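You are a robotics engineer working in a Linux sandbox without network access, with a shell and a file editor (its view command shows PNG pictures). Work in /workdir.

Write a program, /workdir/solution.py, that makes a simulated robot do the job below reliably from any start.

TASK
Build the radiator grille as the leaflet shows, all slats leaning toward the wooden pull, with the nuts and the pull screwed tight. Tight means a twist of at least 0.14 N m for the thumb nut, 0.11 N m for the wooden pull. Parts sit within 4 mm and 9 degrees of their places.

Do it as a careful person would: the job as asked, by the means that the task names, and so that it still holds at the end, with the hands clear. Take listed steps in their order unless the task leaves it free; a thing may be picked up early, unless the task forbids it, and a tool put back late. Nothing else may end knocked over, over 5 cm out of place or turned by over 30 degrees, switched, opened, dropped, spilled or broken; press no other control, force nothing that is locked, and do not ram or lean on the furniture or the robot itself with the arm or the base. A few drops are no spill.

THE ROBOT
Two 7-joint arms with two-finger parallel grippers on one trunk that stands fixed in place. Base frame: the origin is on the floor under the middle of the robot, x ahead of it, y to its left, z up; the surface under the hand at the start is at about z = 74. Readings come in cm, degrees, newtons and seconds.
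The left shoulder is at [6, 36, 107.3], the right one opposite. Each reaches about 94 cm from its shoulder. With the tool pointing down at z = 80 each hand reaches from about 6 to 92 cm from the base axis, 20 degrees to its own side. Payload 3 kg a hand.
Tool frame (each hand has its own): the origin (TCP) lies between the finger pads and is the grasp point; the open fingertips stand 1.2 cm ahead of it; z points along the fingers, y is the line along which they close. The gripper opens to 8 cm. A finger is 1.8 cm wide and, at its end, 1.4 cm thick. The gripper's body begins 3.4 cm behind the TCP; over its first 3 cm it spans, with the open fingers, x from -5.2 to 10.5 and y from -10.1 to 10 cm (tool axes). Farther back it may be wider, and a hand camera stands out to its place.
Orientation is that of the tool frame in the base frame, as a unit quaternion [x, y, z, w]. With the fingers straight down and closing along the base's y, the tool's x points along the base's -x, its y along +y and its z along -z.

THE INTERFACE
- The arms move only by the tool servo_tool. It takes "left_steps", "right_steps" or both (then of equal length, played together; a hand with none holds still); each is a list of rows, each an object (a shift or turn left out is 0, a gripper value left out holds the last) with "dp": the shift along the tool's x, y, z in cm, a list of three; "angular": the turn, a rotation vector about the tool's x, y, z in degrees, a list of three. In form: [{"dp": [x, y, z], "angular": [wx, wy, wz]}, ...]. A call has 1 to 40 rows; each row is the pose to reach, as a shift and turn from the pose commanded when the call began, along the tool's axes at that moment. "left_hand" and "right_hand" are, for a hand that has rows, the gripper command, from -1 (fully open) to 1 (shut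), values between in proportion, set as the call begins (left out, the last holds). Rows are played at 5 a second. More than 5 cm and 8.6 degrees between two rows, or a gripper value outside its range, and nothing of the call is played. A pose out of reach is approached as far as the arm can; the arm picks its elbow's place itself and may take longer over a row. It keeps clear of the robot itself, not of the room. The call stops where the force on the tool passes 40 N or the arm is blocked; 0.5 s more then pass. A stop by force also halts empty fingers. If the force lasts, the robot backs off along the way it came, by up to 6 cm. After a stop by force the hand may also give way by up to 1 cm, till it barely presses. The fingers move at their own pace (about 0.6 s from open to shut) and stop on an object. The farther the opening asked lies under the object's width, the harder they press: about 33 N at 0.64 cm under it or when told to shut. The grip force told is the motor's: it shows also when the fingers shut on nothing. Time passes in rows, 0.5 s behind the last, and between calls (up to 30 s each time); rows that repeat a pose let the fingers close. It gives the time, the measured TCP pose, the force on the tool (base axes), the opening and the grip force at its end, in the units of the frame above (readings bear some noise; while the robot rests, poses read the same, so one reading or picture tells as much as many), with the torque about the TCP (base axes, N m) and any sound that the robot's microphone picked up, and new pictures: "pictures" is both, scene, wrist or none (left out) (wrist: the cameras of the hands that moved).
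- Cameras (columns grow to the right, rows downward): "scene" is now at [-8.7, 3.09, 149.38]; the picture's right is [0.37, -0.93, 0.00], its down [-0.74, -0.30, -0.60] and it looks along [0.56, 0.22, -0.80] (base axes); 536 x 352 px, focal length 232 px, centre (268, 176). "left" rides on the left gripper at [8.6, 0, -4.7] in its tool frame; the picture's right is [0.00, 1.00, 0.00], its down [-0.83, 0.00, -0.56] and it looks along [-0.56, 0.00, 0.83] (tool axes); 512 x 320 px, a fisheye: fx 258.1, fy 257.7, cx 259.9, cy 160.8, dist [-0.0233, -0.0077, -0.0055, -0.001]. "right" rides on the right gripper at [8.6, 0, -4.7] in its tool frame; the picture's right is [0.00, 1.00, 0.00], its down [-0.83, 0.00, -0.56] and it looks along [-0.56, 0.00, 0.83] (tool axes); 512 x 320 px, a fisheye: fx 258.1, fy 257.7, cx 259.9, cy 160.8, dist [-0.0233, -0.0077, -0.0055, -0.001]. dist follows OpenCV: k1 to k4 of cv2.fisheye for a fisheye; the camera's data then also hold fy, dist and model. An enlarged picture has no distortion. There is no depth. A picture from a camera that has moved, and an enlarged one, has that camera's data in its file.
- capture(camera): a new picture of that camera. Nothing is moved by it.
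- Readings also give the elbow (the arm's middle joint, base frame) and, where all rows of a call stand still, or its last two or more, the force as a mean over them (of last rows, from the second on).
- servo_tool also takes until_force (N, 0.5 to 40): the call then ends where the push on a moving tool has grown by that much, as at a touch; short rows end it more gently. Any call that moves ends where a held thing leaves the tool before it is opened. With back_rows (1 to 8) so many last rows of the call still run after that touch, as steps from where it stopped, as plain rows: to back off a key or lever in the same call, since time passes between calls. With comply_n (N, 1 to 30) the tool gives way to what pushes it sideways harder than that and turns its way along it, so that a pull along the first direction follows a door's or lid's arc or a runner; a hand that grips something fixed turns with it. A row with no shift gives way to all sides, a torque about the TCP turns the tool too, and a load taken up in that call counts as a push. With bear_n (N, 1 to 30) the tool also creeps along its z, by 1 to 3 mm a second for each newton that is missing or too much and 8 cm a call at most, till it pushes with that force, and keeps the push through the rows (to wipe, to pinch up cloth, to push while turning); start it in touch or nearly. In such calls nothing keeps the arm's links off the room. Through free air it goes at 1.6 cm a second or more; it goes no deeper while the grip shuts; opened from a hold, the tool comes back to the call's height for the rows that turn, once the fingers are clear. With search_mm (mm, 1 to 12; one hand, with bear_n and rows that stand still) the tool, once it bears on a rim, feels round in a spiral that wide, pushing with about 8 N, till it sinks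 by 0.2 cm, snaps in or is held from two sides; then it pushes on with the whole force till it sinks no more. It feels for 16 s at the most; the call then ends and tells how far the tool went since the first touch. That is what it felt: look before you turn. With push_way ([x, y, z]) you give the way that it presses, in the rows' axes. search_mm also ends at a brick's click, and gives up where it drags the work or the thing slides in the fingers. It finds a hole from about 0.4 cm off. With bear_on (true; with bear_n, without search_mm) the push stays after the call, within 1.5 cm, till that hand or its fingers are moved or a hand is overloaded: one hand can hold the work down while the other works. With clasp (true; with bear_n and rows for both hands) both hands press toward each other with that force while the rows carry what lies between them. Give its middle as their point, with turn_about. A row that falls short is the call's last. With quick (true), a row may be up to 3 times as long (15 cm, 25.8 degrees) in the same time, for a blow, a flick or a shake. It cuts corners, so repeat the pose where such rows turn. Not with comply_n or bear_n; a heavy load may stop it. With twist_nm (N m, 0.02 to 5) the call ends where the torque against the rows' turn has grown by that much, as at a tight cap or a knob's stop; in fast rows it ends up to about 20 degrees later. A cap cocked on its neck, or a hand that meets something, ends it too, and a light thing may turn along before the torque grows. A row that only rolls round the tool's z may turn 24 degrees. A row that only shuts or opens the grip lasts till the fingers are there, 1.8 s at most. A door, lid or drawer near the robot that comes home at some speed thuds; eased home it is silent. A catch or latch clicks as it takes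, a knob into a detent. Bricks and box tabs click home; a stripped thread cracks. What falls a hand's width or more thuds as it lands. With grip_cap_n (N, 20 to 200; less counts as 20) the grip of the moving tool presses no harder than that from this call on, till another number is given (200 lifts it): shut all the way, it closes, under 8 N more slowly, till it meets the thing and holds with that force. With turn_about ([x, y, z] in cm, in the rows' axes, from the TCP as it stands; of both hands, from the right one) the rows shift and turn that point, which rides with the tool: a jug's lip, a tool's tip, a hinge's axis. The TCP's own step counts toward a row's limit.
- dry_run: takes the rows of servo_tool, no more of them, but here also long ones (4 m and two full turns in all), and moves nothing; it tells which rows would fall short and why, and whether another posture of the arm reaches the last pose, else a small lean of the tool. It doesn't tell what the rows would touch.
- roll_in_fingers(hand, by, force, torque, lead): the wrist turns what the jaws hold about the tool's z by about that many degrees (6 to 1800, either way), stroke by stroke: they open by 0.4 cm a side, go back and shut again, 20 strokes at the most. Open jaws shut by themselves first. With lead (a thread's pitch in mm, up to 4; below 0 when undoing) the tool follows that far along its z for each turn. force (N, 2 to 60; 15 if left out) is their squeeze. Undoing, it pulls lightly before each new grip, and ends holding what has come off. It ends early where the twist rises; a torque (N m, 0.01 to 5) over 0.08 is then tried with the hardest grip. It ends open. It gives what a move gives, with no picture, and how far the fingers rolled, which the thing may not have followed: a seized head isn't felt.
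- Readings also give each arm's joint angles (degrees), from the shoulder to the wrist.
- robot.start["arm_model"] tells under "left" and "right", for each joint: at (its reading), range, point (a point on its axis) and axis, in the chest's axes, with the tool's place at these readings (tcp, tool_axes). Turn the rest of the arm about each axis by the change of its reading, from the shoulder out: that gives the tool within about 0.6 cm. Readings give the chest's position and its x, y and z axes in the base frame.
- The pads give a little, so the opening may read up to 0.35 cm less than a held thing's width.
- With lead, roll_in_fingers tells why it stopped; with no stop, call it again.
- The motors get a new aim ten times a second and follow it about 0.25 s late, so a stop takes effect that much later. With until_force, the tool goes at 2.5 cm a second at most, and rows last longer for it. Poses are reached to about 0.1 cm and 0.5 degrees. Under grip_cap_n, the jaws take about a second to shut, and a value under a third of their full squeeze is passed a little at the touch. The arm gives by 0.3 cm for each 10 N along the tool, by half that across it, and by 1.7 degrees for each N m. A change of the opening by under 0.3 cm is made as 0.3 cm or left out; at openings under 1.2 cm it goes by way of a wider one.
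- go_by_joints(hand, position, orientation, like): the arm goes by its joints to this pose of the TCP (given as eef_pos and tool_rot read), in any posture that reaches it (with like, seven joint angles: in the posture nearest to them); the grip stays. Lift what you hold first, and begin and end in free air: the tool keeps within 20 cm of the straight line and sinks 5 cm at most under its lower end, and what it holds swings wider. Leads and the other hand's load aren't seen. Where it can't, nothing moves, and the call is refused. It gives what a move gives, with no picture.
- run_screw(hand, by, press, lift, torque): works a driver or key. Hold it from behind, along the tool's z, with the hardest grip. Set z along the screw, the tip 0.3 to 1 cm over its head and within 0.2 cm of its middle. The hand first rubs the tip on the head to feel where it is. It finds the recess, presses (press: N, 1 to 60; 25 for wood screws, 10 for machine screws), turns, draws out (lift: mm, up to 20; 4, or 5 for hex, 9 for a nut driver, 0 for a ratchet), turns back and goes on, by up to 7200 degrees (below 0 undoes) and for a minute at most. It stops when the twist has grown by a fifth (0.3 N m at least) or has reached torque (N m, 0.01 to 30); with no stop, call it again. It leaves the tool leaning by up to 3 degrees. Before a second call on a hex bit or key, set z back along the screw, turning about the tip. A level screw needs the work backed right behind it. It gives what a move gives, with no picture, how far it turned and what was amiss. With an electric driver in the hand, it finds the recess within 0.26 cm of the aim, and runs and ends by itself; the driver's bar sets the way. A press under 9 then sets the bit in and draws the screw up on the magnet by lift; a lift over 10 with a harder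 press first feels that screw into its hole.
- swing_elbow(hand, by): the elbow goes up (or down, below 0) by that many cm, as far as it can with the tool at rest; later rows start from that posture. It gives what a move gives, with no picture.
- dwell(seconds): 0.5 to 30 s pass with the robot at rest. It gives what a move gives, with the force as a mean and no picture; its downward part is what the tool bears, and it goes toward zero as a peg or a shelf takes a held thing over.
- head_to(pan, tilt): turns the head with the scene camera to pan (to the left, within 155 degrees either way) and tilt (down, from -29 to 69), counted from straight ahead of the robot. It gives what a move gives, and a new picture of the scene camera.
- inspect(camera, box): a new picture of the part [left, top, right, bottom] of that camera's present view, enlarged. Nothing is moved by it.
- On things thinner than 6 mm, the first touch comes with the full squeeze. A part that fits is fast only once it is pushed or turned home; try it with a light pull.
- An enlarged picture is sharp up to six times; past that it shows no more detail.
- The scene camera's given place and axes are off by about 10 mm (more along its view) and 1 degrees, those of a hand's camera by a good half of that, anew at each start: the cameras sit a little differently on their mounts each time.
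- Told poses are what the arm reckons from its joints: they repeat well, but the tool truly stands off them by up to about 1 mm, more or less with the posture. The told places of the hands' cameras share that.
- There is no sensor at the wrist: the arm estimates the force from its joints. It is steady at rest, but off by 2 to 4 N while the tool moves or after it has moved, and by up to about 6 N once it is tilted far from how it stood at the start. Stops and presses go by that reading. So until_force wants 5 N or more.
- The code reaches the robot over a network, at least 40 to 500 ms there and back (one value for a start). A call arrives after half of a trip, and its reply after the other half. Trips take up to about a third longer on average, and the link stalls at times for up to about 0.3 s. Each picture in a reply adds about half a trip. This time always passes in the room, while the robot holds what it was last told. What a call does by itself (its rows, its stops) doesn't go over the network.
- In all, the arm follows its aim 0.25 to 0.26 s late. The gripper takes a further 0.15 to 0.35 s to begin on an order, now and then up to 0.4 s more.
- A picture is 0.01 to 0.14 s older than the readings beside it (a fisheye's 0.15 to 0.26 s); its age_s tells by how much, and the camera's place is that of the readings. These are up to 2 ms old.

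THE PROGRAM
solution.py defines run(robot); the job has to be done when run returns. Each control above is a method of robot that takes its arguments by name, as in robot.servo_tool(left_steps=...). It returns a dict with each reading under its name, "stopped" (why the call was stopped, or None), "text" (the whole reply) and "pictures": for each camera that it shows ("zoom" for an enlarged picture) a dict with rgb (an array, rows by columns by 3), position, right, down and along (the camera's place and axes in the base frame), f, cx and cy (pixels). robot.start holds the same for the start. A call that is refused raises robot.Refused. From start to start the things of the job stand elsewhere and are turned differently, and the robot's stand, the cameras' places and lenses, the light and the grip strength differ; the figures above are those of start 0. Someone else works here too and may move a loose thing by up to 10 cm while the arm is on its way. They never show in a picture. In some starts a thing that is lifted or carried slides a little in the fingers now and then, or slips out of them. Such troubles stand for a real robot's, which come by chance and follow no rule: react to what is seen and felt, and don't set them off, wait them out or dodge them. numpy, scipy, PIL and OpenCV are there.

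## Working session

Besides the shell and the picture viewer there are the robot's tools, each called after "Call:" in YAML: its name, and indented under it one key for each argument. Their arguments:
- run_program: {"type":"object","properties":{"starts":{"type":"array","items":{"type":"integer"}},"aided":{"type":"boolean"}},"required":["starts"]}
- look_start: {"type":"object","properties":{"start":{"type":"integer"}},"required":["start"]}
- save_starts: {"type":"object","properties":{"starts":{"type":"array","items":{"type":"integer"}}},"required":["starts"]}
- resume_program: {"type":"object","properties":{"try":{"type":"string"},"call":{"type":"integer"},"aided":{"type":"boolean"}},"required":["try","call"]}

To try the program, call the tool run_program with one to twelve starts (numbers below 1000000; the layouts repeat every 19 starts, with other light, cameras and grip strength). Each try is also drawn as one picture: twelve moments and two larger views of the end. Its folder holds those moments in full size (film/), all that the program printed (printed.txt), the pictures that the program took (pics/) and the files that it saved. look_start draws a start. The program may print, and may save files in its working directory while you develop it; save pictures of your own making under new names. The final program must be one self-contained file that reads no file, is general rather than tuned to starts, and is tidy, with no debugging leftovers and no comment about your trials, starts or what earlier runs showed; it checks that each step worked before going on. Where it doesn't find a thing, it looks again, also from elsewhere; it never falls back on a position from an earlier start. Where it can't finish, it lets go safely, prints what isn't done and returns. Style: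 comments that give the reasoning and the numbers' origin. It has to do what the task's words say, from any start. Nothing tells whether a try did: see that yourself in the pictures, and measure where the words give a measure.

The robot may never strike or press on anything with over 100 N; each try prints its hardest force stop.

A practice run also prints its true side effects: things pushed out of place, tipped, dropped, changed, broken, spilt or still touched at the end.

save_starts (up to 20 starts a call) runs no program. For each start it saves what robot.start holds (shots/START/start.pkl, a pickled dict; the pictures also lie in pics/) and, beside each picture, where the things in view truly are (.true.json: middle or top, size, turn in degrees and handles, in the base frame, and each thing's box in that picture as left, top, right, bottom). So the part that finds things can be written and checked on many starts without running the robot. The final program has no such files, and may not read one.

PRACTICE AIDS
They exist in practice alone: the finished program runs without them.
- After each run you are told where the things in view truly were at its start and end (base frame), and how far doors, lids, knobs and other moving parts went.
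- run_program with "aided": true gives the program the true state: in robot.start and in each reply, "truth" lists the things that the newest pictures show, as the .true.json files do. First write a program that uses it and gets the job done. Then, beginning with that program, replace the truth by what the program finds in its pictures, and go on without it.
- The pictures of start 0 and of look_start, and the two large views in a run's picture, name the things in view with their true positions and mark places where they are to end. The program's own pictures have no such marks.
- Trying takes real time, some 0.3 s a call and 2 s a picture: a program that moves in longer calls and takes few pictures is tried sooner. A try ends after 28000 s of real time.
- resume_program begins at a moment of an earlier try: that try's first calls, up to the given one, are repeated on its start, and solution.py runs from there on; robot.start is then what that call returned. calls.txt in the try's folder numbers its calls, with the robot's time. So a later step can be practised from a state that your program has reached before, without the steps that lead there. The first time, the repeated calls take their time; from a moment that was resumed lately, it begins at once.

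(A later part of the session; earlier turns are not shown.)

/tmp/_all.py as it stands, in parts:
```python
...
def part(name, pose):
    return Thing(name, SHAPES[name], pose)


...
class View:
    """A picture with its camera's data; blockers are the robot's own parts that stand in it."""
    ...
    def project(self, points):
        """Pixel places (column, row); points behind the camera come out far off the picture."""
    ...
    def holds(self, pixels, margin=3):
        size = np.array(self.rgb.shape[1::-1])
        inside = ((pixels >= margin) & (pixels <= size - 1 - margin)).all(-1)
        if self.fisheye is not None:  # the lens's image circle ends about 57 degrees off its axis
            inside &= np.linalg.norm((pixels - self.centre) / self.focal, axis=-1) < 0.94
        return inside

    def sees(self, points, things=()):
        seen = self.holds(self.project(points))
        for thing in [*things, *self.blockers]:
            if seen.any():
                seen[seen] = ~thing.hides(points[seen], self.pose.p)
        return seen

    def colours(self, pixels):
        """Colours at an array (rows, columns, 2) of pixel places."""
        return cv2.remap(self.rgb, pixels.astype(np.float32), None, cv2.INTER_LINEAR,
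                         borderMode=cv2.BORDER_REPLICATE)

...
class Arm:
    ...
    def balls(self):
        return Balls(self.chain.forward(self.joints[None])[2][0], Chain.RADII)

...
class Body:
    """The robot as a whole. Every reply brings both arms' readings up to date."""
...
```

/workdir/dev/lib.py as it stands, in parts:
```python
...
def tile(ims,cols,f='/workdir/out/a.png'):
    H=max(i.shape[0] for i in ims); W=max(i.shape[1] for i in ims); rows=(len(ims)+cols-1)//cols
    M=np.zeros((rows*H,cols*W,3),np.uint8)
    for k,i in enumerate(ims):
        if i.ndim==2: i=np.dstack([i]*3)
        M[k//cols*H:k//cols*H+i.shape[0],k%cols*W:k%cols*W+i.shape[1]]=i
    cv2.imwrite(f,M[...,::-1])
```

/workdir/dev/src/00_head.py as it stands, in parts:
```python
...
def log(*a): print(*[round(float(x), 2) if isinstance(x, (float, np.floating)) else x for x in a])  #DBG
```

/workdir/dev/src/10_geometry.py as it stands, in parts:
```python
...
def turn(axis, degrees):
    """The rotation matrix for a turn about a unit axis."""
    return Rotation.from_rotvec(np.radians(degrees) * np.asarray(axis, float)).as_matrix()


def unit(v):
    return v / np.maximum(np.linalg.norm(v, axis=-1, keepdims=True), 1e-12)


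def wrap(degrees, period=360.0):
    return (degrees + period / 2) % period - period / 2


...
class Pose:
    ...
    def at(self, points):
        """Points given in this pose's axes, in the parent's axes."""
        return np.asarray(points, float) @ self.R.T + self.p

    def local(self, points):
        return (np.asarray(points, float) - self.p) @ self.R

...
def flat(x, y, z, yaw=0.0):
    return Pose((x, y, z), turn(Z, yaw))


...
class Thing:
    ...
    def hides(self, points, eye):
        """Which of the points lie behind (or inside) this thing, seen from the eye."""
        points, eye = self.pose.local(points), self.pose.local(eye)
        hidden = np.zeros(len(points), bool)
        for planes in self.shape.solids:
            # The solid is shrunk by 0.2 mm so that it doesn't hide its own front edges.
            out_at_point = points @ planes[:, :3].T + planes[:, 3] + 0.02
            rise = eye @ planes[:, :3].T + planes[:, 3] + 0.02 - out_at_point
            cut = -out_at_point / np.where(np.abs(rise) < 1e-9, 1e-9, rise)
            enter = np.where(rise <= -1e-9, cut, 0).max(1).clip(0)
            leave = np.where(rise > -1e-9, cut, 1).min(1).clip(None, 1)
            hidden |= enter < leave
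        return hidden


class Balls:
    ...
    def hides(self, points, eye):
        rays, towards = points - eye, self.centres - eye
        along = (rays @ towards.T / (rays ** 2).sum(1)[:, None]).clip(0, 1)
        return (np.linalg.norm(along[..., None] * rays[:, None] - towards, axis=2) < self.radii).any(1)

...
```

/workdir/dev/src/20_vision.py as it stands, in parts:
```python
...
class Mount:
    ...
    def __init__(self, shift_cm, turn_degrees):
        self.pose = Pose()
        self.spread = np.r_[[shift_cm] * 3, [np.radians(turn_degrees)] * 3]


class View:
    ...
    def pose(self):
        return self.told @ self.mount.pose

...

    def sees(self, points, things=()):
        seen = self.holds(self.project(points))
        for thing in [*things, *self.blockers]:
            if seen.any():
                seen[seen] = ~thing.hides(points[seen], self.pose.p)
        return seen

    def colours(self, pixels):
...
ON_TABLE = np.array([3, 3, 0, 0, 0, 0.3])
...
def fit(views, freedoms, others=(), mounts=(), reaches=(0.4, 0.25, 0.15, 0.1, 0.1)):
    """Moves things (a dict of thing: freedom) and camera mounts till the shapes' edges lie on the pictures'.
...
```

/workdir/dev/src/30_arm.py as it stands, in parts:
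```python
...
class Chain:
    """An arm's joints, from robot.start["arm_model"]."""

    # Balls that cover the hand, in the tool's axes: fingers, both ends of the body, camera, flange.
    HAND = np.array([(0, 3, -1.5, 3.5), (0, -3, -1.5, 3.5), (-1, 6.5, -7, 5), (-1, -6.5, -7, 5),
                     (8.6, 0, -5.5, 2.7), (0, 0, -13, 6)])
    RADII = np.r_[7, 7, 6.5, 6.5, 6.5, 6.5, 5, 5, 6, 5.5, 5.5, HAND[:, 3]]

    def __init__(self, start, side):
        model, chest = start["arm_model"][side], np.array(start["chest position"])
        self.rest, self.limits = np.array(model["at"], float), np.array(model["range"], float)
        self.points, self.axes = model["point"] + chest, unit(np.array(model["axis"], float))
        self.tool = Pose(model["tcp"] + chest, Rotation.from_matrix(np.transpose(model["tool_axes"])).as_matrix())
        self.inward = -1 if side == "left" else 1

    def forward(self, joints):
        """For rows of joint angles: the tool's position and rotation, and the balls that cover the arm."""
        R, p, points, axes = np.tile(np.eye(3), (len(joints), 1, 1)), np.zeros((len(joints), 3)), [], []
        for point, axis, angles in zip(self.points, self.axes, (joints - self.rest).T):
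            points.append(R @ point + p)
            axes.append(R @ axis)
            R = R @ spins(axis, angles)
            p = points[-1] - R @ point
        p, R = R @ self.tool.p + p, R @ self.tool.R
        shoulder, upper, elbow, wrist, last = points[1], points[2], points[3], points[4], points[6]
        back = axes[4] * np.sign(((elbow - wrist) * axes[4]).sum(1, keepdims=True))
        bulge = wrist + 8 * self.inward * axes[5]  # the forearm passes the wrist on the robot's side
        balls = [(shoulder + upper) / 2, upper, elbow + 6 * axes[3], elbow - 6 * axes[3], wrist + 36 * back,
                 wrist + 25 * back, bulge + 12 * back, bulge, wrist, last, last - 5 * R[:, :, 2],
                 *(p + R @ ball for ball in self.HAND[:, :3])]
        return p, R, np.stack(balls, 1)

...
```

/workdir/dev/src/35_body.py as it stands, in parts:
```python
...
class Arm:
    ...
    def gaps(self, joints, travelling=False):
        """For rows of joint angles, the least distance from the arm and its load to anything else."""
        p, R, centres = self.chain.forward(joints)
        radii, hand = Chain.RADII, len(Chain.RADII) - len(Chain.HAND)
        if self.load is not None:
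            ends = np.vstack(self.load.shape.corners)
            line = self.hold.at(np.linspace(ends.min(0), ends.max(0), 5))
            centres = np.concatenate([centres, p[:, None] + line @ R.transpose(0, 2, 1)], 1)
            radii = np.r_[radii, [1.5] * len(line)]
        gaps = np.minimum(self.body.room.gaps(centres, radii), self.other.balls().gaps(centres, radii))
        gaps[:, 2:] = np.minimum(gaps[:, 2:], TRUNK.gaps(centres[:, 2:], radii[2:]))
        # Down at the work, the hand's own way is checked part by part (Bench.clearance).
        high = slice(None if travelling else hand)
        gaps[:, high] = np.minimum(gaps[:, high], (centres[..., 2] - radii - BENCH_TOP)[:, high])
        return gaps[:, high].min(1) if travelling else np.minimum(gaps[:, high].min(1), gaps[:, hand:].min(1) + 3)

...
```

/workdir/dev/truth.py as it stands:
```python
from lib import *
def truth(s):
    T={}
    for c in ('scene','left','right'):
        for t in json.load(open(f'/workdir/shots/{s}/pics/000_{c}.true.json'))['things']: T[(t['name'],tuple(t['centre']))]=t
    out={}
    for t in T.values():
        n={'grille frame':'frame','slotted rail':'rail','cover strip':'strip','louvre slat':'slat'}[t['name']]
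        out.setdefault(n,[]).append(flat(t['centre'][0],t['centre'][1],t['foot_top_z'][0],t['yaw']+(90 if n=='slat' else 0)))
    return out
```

```bash
cd /workdir; cat > dev/sv.py <<'E'
from truth import *
class Rb: pass
def mkview(t,m,bl=()):
    rgb,p,R,f,c=t
    return View(dict(rgb=rgb,position=p,right=R[:,0],down=R[:,1],along=R[:,2],f=f[0],cx=c[0],cy=c[1]),m,bl)
def load(s):
    D=pickle.load(open(glob.glob(f'/workdir/runs/01[34]_start{s}/survey.pkl')[0],'rb'))
    r=Rb(); r.start=pickle.load(open(f'/workdir/shots/{s%19}/start.pkl','rb'))
    B=Body(r)
    for a,q in zip(B.arms,D['q']): a.joints=q
    V=[mkview(t,B.mount,[a.balls() for a in B.arms]) for t in D['tiles']]
    return B,V[0],V[1:]
E
cat > /tmp/a.py <<'E'
import sys,time; sys.path.insert(0,'/workdir/dev')
from sv import *
B,W,V=load(22)
print([v.focal[0]/232 for v in V])
tile([v.rgb.astype(np.uint8) for v in [W,*V]],2)
E
python3 /tmp/a.py
```

```text
[np.float64(2.3525862068965515), np.float64(2.656034482758621), np.float64(3.320258620689655), np.float64(3.403448275862069)]
```

View /workdir/out/a.png

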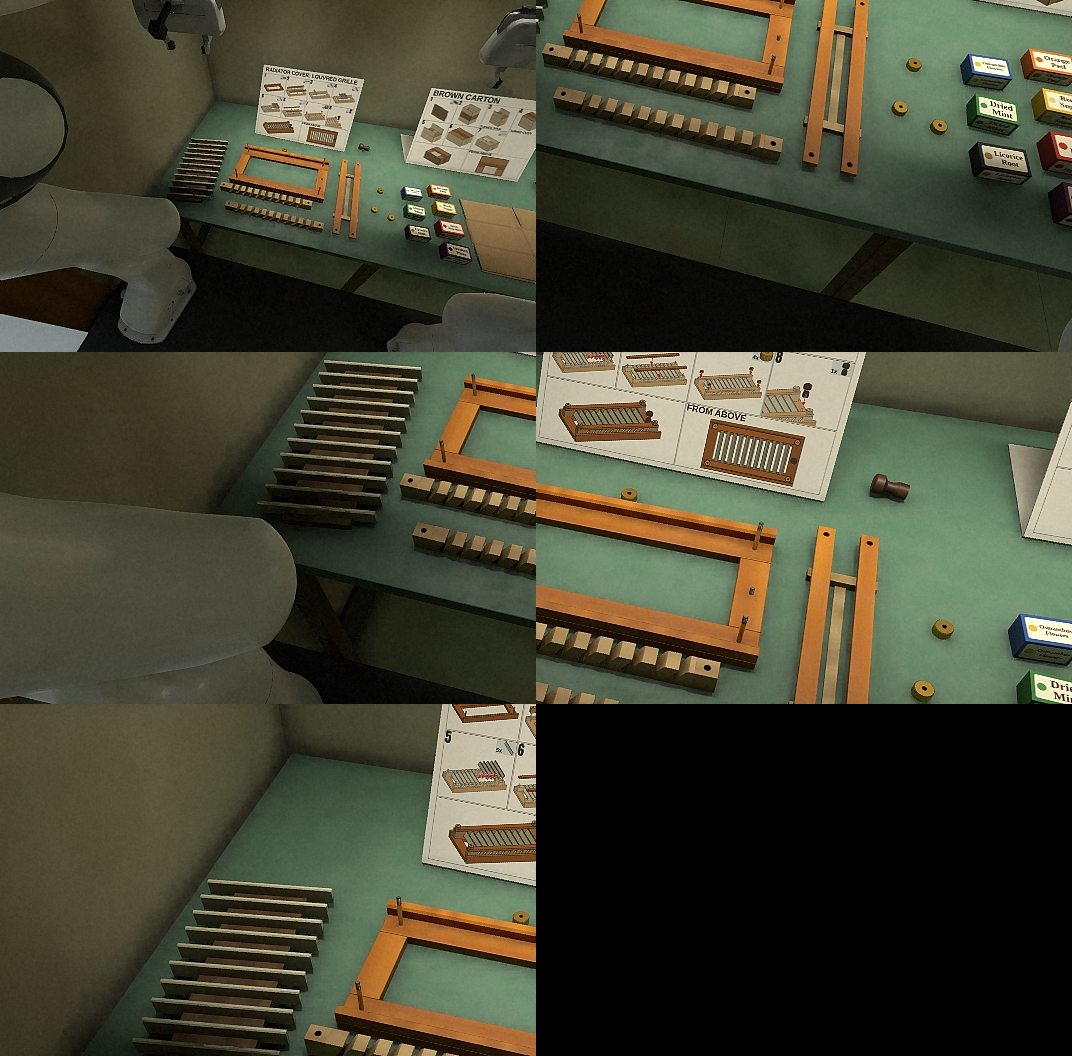

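```bash
cd /workdir; cat > /tmp/a.py <<'E'
import sys,time; sys.path.insert(0,'/workdir/dev')
from sv import *
ims=[]
for s in range(19,38):
    B,W,V=load(s)
    xs=np.arange(100,14,-1/3); ys=np.arange(82,-44,-1/3)
    P=np.stack([*np.meshgrid(xs,ys,indexing='ij'),np.full((len(xs),len(ys)),74.)],-1)
    im=np.zeros(P.shape,np.float32)
    for v in [W,*V]:
        px=v.project(P); ok=v.holds(px); im[ok]=v.colours(px)[ok]
    hid=~W.sees(P.reshape(-1,3)).reshape(P.shape[:2]); im[hid,2]+=40
    im=(255*(im/255).clip(0,1)**0.6).astype(np.uint8); cv2.putText(im,str(s%19),(2,15),0,0.6,(255,255,0),2)
    ims.append(im)
tile(ims,4)
E
python3 /tmp/a.py
```

```text
(no output)
```

View /workdir/out/a.png

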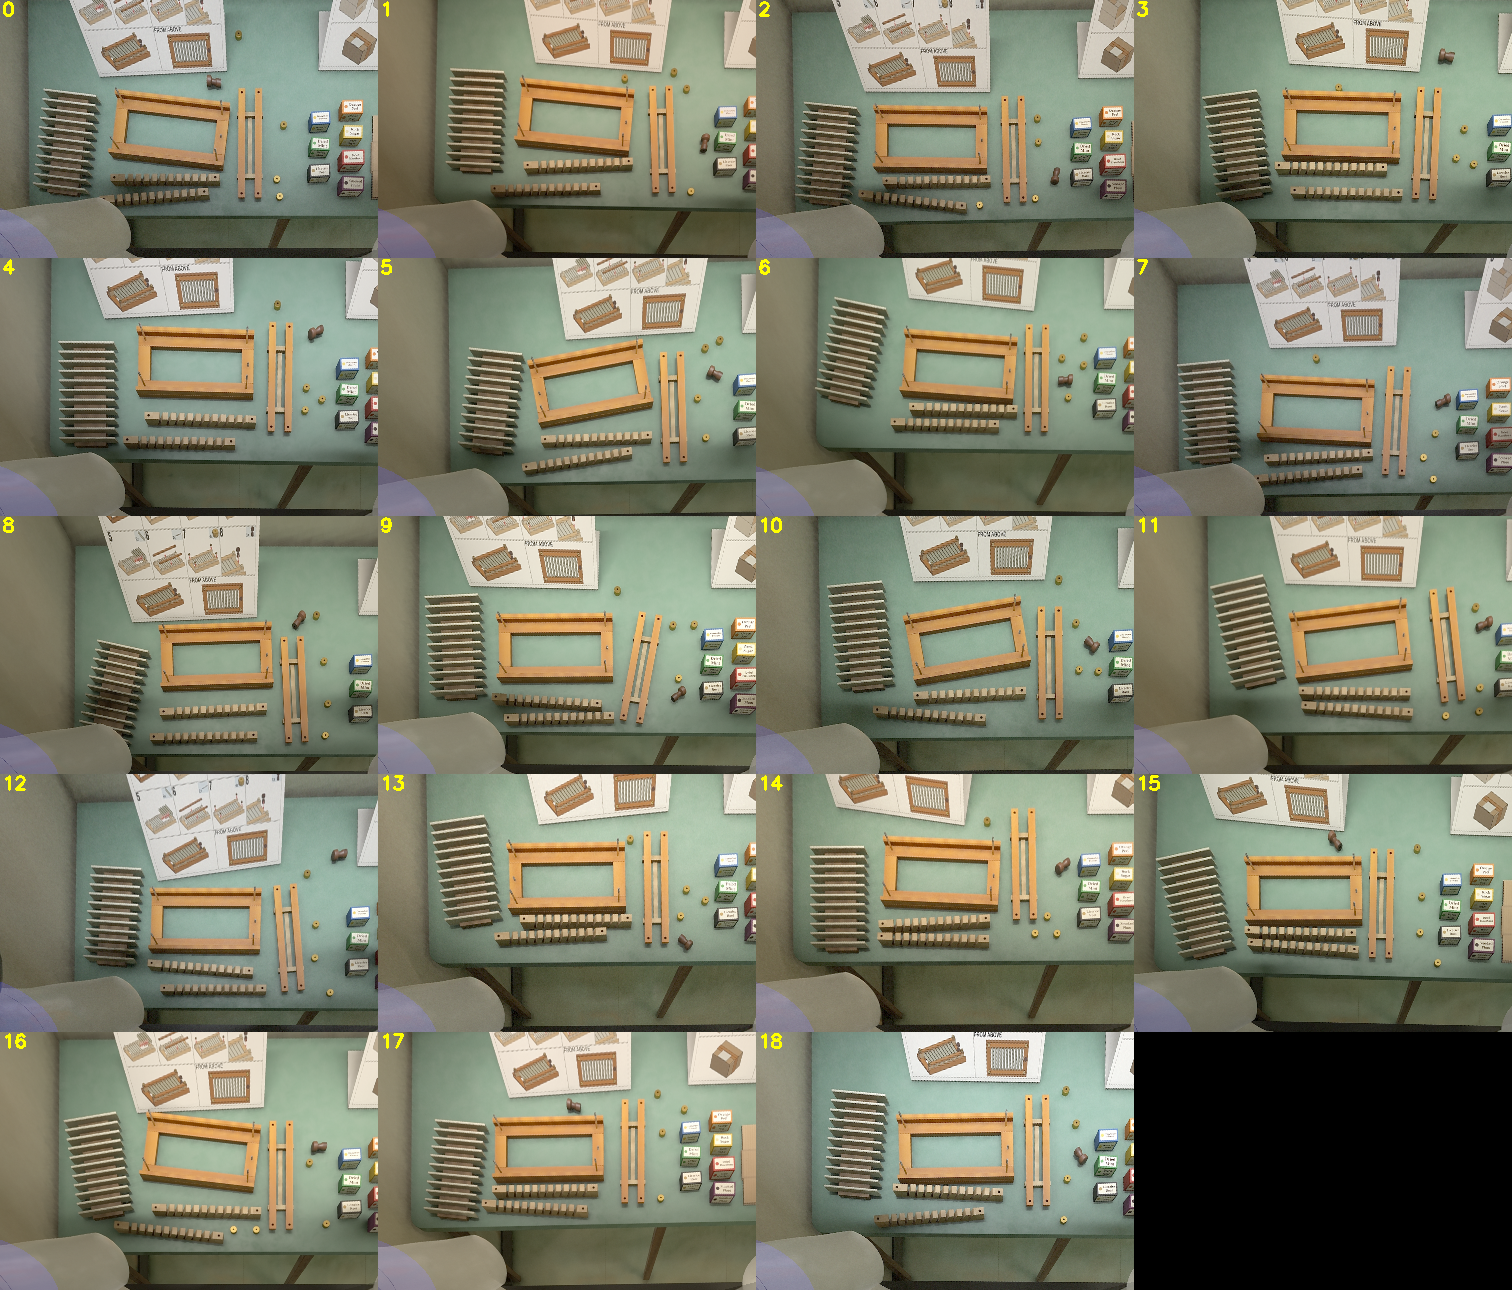

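```bash
cd /workdir; python3 - <<'E'
s=open('dev/src/30_arm.py').read()
s=s.replace("RADII = np.r_[7, 7, 6.5,","RADII = np.r_[7, 7, 7, 7, 6.5,")
s=s.replace("""        balls = [(shoulder + upper) / 2, upper, elbow + 6 * axes[3], elbow - 6 * axes[3], wrist + 36 * back,
                 wrist + 25 * back, bulge + 12 * back, bulge, wrist, last, last - 5 * R[:, :, 2],
                 *(p + R @ ball for ball in self.HAND[:, :3])]""","""        balls = [shoulder + 6.5 * axes[1], shoulder - 6.5 * axes[1], (shoulder + upper) / 2, upper,
                 elbow + 6 * axes[3], elbow - 6 * axes[3], wrist + 36 * back, wrist + 25 * back, bulge + 12 * back,
                 bulge, wrist, last, last - 5 * R[:, :, 2], *(p + R @ ball for ball in self.HAND[:, :3])]""")
open('dev/src/30_arm.py','w').write(s)
s=open('dev/src/35_body.py').read()
s=s.replace("""        p, R, centres = self.chain.forward(joints)
        radii, hand = Chain.RADII, len(Chain.RADII) - len(Chain.HAND)
""","""        p, R, centres = self.chain.forward(joints)
        centres, radii = centres[:, 2:], Chain.RADII[2:]  # the shoulder's two balls stay where they are
        hand = len(radii) - len(Chain.HAND)
""")
open('dev/src/35_body.py','w').write(s)
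E
cat > /tmp/a.py <<'E'
import sys,time; sys.path.insert(0,'/workdir/dev')
from sv import *
ims=[]
for s in (19,20,26,29):
    B,W,V=load(s)
    xs=np.arange(92,20,-1/4); ys=np.arange(76,-40,-1/4)
    P=np.stack([*np.meshgrid(xs,ys,indexing='ij'),np.full((len(xs),len(ys)),76.)],-1)
    im=np.zeros(P.shape,np.float32)
    for v in [W,*V]:
        px=v.project(P); ok=v.holds(px); im[ok]=v.colours(px)[ok]
    L=np.log(cv2.GaussianBlur(im,(0,0),0.8)+4); c=np.dstack([L[...,0]-L[...,1],L[...,1]-L[...,2]])
    H,e0,e1=np.histogram2d(c[...,0].ravel(),c[...,1].ravel(),60,[(-1.5,1.5)]*2); i,j=np.unravel_index(cv2.GaussianBlur(H,(0,0),1).argmax(),H.shape)
    t=np.array([e0[i],e1[j]])+0.025; print(t); c-=t
    ims+=[(255*(im/255).clip(0,1)**0.6).astype(np.uint8),(c[...,0]*200+30).clip(0,255).astype(np.uint8),(c[...,1]*200+50).clip(0,255).astype(np.uint8)]
tile(ims,3)
E
python3 /tmp/a.py
```

```text
[-0.275  0.125]
[-0.125  0.275]
[-0.225  0.125]
[-0.275  0.225]
```

View /workdir/out/a.png

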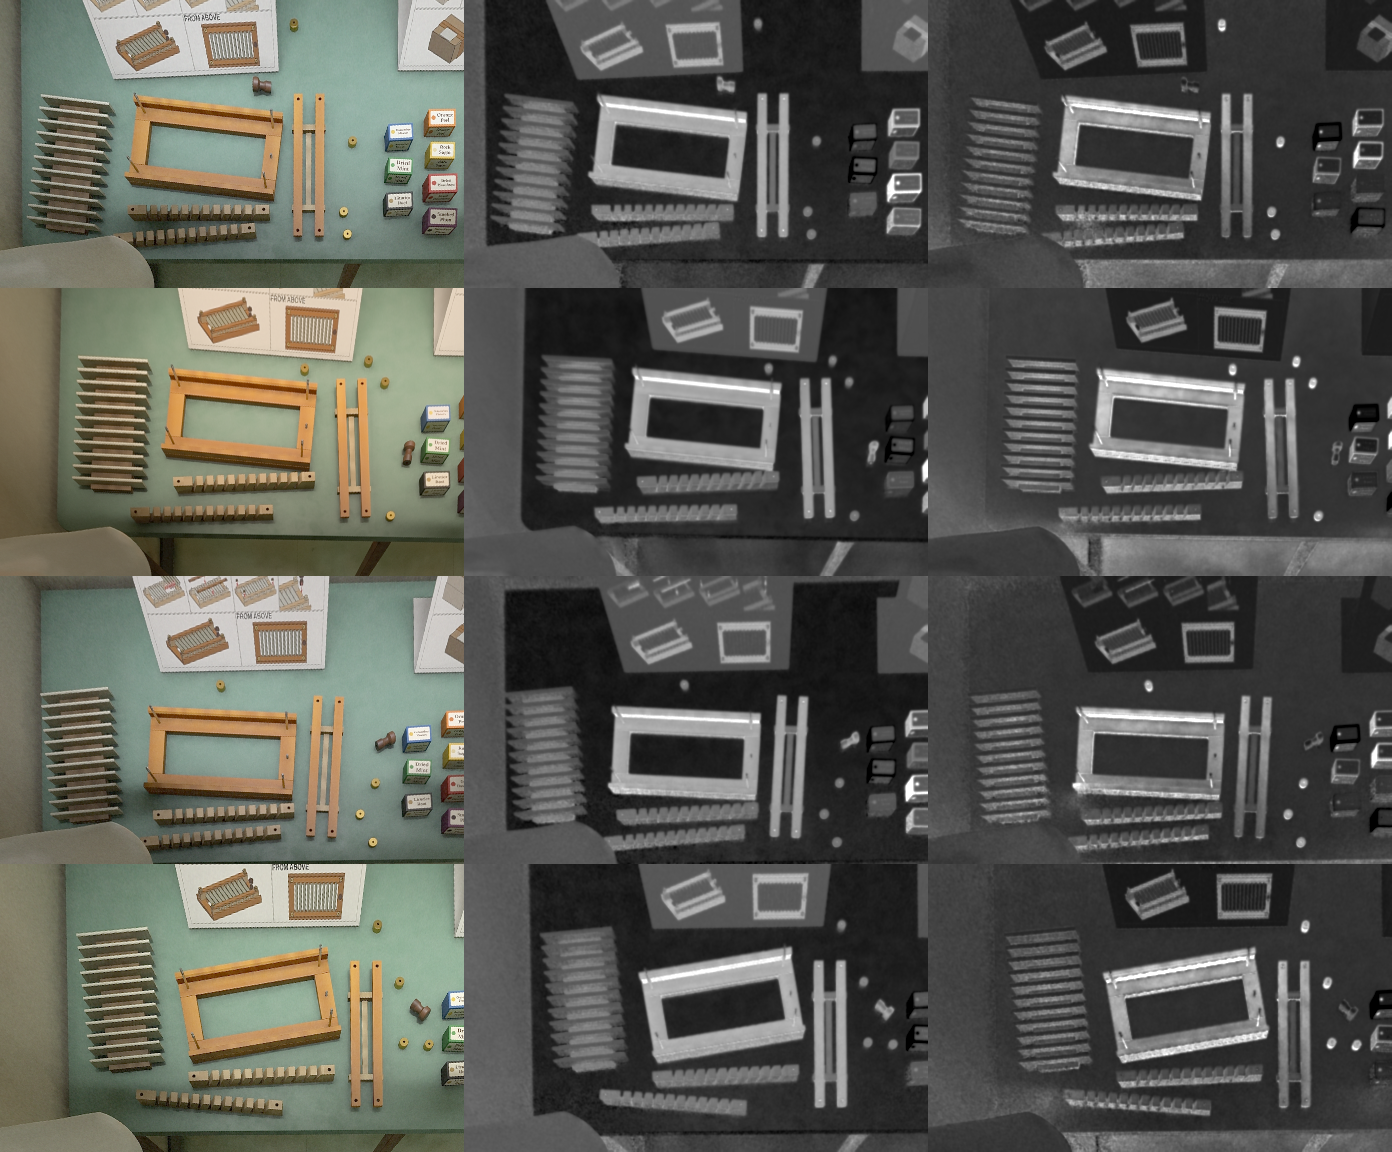

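```bash
cd /workdir; python3 - <<'E'
s=open('dev/src/20_vision.py').read()
s=s.replace('''        self.spread = np.r_[[shift_cm] * 3, [np.radians(turn_degrees)] * 3]
''','''        self.spread = np.r_[[shift_cm] * 3, [np.radians(turn_degrees)] * 3]
        self.bench_tint = None  # the bench top's colour in this camera, which carries its colour cast
''')
open('dev/src/20_vision.py','w').write(s)
E
cat > dev/src/25_find.py <<'E'


# ----------------------------------------------------------------------------------------------
# Finding things
# ----------------------------------------------------------------------------------------------

def tint(colours):
    """Log brightness, redness and yellowness. The last two hardly change with light and shade."""
    red, green, blue = np.moveaxis(np.log(colours + 4), -1, 0)
    return np.stack([(red + green + blue) / 3, red - green, green - blue], -1)


class Map:
    """Pictures from one place, laid out on a level plane: what lies in that plane shows in its true size."""

    CELL = 0.25

    def __init__(self, views, height, area):
        (x0, y0), (x1, y1) = area
        self.corner, self.eye = np.array([x0, y0, height]), views[0].pose.p
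        xs, ys = np.meshgrid(np.arange(x0, x1, self.CELL), np.arange(y0, y1, self.CELL))
        self.points = np.dstack([xs, ys, np.full(xs.shape, height)])
        colours, self.seen = np.zeros(self.points.shape, np.float32), np.zeros(xs.shape, bool)
        for view in sorted(views, key=lambda view: view.focal[0]):  # the sharpest view goes on top
            pixels = view.project(self.points)
            inside = view.holds(pixels)
            colours[inside] = view.colours(pixels)[inside]
            self.seen |= inside
        coarse = self.points[::4, ::4]
        blocked = ~views[0].clear_of(coarse.reshape(-1, 3)).reshape(coarse.shape[:2])
        self.seen &= ~np.kron(blocked, np.ones((4, 4), bool))[:xs.shape[0], :xs.shape[1]]
        self.tint = tint(cv2.GaussianBlur(colours, (0, 0), 0.6))
        mount = views[0].mount
        if mount.bench_tint is None:  # in a camera's first, wide look, the bench is the commonest colour
            tints = self.tint[self.seen][::7]
            cells, counts = np.unique((tints[:, 1:] * 10).round(), axis=0, return_counts=True)
            near = np.abs(tints[:, 1:] * 10 - cells[counts.argmax()]).max(1) < 1
            mount.bench_tint = np.median(tints[near], axis=0)
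        self.tint = (self.tint - mount.bench_tint).astype(np.float32) * self.seen[..., None]
        self.bare = self.seen & (np.abs(self.tint[..., 1]) < 0.14) & (np.abs(self.tint[..., 2]) < 0.35)

    def cells(self, points):
        """Column and row at which points in space show."""
        points = np.asarray(points, float)
        stretch = (self.eye[2] - self.corner[2]) / np.maximum(self.eye[2] - points[..., 2:], 1.0)
        return (self.eye + (points - self.eye) * stretch - self.corner)[..., :2] / self.CELL

    def cover(self, things, margin=0.0):
        """The cells in which these things show."""
        mask = np.zeros(self.seen.shape, np.uint8)
        for thing in things:
            for corners in thing.shape.corners:
                hull = cv2.convexHull((self.cells(thing.pose.at(corners)) * 16).clip(-1e6, 1e6).astype(np.int32))
                cv2.fillConvexPoly(mask, hull, 1, shift=4)
        return cv2.dilate(mask, np.ones((2 * round(margin / self.CELL) + 1,) * 2)) > 0

    def like(self, name):
        """How well each cell's colour suits a kind of part, from 0 to 1."""
        low, high = np.array(TINTS[name], np.float32).T
        return (1 - np.maximum(low - self.tint, self.tint - high).max(2) / 0.1).clip(0, 1) * self.seen

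    def rectangles(self, length, width, like, around, count):
        """The best places (score, x, y, yaw) for a rectangle with edges, like inside it and around round it."""
        cell, (rows, columns) = self.CELL, self.seen.shape
        half = np.array([length, width]) / 2 / cell
        box = tuple(max(1, 2 * round(h - 0.5) + 1) for h in half)
        ring = tuple(size + 8 for size in box)
        layers = np.dstack([self.tint * (1, 2, 1), like, around, self.seen]).astype(np.float32)
        used = np.argwhere(like > 0.5)[:, ::-1]
        found = []
        for yaw in np.arange(0, 180, 180 if length == width else min(15, 70 / length)) if len(used) else ():
            R = turn(Z, -yaw)[:2, :2]
            low, high = (used @ R.T).min(0) - 8, (used @ R.T).max(0) + 8
            size = tuple((high - low).astype(int))
            shades, rest = (cv2.warpAffine(layers[..., k:k + 3], np.c_[R, -low], size) for k in (0, 3))
            inside = cv2.blur(rest[..., 0], box)
            score = inside * (cv2.blur(rest[..., 1], ring) * np.prod(ring) - cv2.blur(rest[..., 1], box) * np.prod(box))
            score /= np.prod(ring) - np.prod(box)
            whole = cv2.erode(rest[..., 2], np.ones((3, 3)))
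            for axis, weight in ((0, 0.5), (1, 1.0)):  # the ends, then the long sides
                slope = cv2.Sobel(shades, -1, 1 - axis, axis)
                edge = np.minimum(np.sqrt(cv2.transform(slope * slope, np.ones((1, 3)))) / 1.6, 1) * whole
                edge = cv2.blur(edge, (box[0], 1) if axis else (1, box[1]))
                shift = max(1, round(half[axis]))
                score += inside * weight * np.sqrt(np.roll(edge, shift, 1 - axis) * np.roll(edge, -shift, 1 - axis) + 1e-3)
            peaks = np.argwhere((score >= cv2.dilate(score, np.ones((5, box[0] // 2 | 1)))) & (inside > 0.45))
            for row, column in peaks[np.argsort(-score[tuple(peaks.T)])[:count]]:
                found.append((score[row, column], *(self.corner[:2] + (low + (column, row)) @ R * cell), yaw))
        best = []
        for place in sorted(found, reverse=True):
            offsets = [flat(x, y, 0, yaw).local((*place[1:3], 0)) for _, x, y, yaw in best]
            if all(abs(u) > length / 2 or abs(v) > max(width / 2, 1) for u, v, _ in offsets) and len(best) < count:
                best.append(place)
        return best


# Ranges of (brightness, redness, yellowness) against the bench top, as sampled from pictures of the kit.
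TINTS = {"frame": [(-3, 3), (0.72, 2.0), (0.3, 2.0)], "strip": [(-3, 3), (0.68, 2.0), (0.2, 2.0)],
         "rail": [(-3, 3), (0.42, 0.72), (-0.1, 0.6)], "slat": [(-3, 3), (0.22, 0.5), (-0.2, 0.35)],
         "nut": [(-3, 3), (0.35, 0.75), (0.45, 2.0)], "pull": [(-3, 0), (0.5, 1.5), (-0.2, 0.5)]}
E
python3 - <<'E'
s=open('/workdir/dev/src/20_vision.py').read()
s=s.replace('''    def sees(self, points, things=()):
        seen = self.holds(self.project(points))
        for thing in [*things, *self.blockers]:
            if seen.any():
                seen[seen] = ~thing.hides(points[seen], self.pose.p)
        return seen
''','''    def clear_of(self, points, things=()):
        """Which points are hidden neither by the robot nor by the given things."""
        clear, eye = np.ones(len(points), bool), self.pose.p
        for thing in [*things, *self.blockers]:
            if clear.any():
                clear[clear] = ~thing.hides(points[clear], eye)
        return clear

    def sees(self, points, things=()):
        seen = self.holds(self.project(points))
        seen[seen] = self.clear_of(points[seen], things)
        return seen
''')
open('/workdir/dev/src/20_vision.py','w').write(s)
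s=open('/workdir/dev/src/10_geometry.py').read()
s=s.replace('''        hidden = np.zeros(len(points), bool)
        for planes in self.shape.solids:
''','''        hidden, rays = np.zeros(len(points), bool), unit(points - eye)
        for planes, corners in zip(self.shape.solids, self.shape.corners):
            towards = unit(corners - eye)  # rays outside the cone round the solid's corners can be passed over
            middle = unit(towards.sum(0))
            cone = (towards @ middle).min()
            near = (rays @ middle >= (cone if cone > 0 else -1)) & ~hidden
            if not near.any():
                continue
''').replace("out_at_point = points @ planes","out_at_point = points[near] @ planes").replace("hidden |= enter < leave","hidden[near] = enter < leave")
open('/workdir/dev/src/10_geometry.py','w').write(s)
E
cat > /tmp/a.py <<'E'
import sys,time; sys.path.insert(0,'/workdir/dev')
from sv import *
AREA=((18,-40),(92,78))
for s in range(19,38):
    B,W,V=load(s); T=truth(s%19); t=time.time()
    M=Map([W,*V],75.6,AREA); t1=time.time()
    lk=M.like('frame')
    c=M.rectangles(29.4,11.0,M.bare.astype(np.float32)*cv2.dilate(lk,np.ones((61,61))),lk,3)
    fr=part('frame',flat(c[0][1],c[0][2],74,c[0][3]))
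    q=fit(V,{fr:ON_TABLE},reaches=(0.8,.6,.4,.3,.2,.15)); t2=time.time()
    print(s,np.array(c)[:,0],np.round(q,2),fr.pose.p-T['frame'][0].p,round(wrap(fr.pose.yaw-T['frame'][0].yaw,180),1),'%.1f %.1f'%(t1-t,t2-t1),B.mount.bench_tint)
E
python3 /tmp/a.py
```

```text
19 [1.92  0.817 0.63 ] [0.6] [ 0.475 -0.451  0.   ] 0.3 0.1 0.8 [ 4.611 -0.271  0.116]
20 [1.656 0.816 0.685] [0.83] [-0.598 -0.388 -0.   ] -0.6 0.1 0.8 [ 4.531 -0.121  0.29 ]
21 [1.797 0.648 0.641] [0.61] [-0.945  1.562 -0.   ] 0.6 0.1 1.0 [ 4.48  -0.214  0.213]
22 [1.877 0.927 0.766] [0.64] [ 0.619 -0.029  0.   ] -0.4 0.1 0.9 [ 4.59  -0.228  0.246]
23 [1.841 0.734 0.664] [0.63] [1.218 0.235 0.   ] -1.5 0.1 1.0 [ 4.649 -0.244  0.13 ]
24 [1.808 0.654 0.614] [0.73] [-1.033 -0.137  0.   ] 1.3 0.1 0.8 [ 4.582 -0.221  0.228]
25 [1.712 1.136 0.685] [0.65] [-0.73  -0.768 -0.   ] -0.4 0.1 0.8 [ 4.604 -0.221  0.241]
26 [1.871 1.115 0.696] [0.86] [-0.669 -0.25  -0.   ] 1.1 0.1 1.0 [ 4.488 -0.244  0.127]
27 [1.67  0.696 0.637] [0.6] [-2.183  0.152 -0.   ] -0.2 0.1 0.8 [ 4.426 -0.21   0.254]
28 [1.845 0.97  0.691] [0.72] [ 1.318 -0.188  0.   ] -0.5 0.1 1.0 [ 4.756 -0.221  0.234]
29 [1.9   0.924 0.783] [0.63] [0.119 0.304 0.   ] 0.7 0.1 0.9 [ 4.589 -0.26   0.22 ]
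30 [1.774 0.755 0.75 ] [0.38] [ 1.451 -1.969  0.   ] 2.1 0.1 0.8 [ 4.586 -0.201  0.261]
31 [1.588 0.657 0.651] [0.57] [-0.801 -4.554  0.   ] 0.7 0.1 0.8 [ 4.598 -0.268  0.137]
32 [1.604 0.692 0.687] [0.57] [0.838 0.49  0.   ] 0.9 0.1 0.9 [ 4.786 -0.184  0.217]
33 [1.677 0.624 0.567] [0.59] [1.162 0.332 0.   ] 0.5 0.1 0.9 [ 4.713 -0.17   0.253]
34 [1.829 1.084 0.687] [0.83] [1.712 0.262 0.   ] -1.8 0.1 0.9 [ 4.687 -0.244  0.229]
35 [1.818 0.67  0.643] [0.96] [-0.121 -0.478 -0.   ] 0.3 0.1 0.8 [ 4.654 -0.193  0.249]
36 [1.451 0.836 0.711] [0.46] [-2.822 -0.784 -0.   ] 1.6 0.1 0.8 [ 4.695 -0.182  0.228]
37 [1.795 1.071 0.611] [0.63] [ 1.235 -0.382 -0.   ] 0.0 0.1 0.8 [ 4.84  -0.261  0.122]
```

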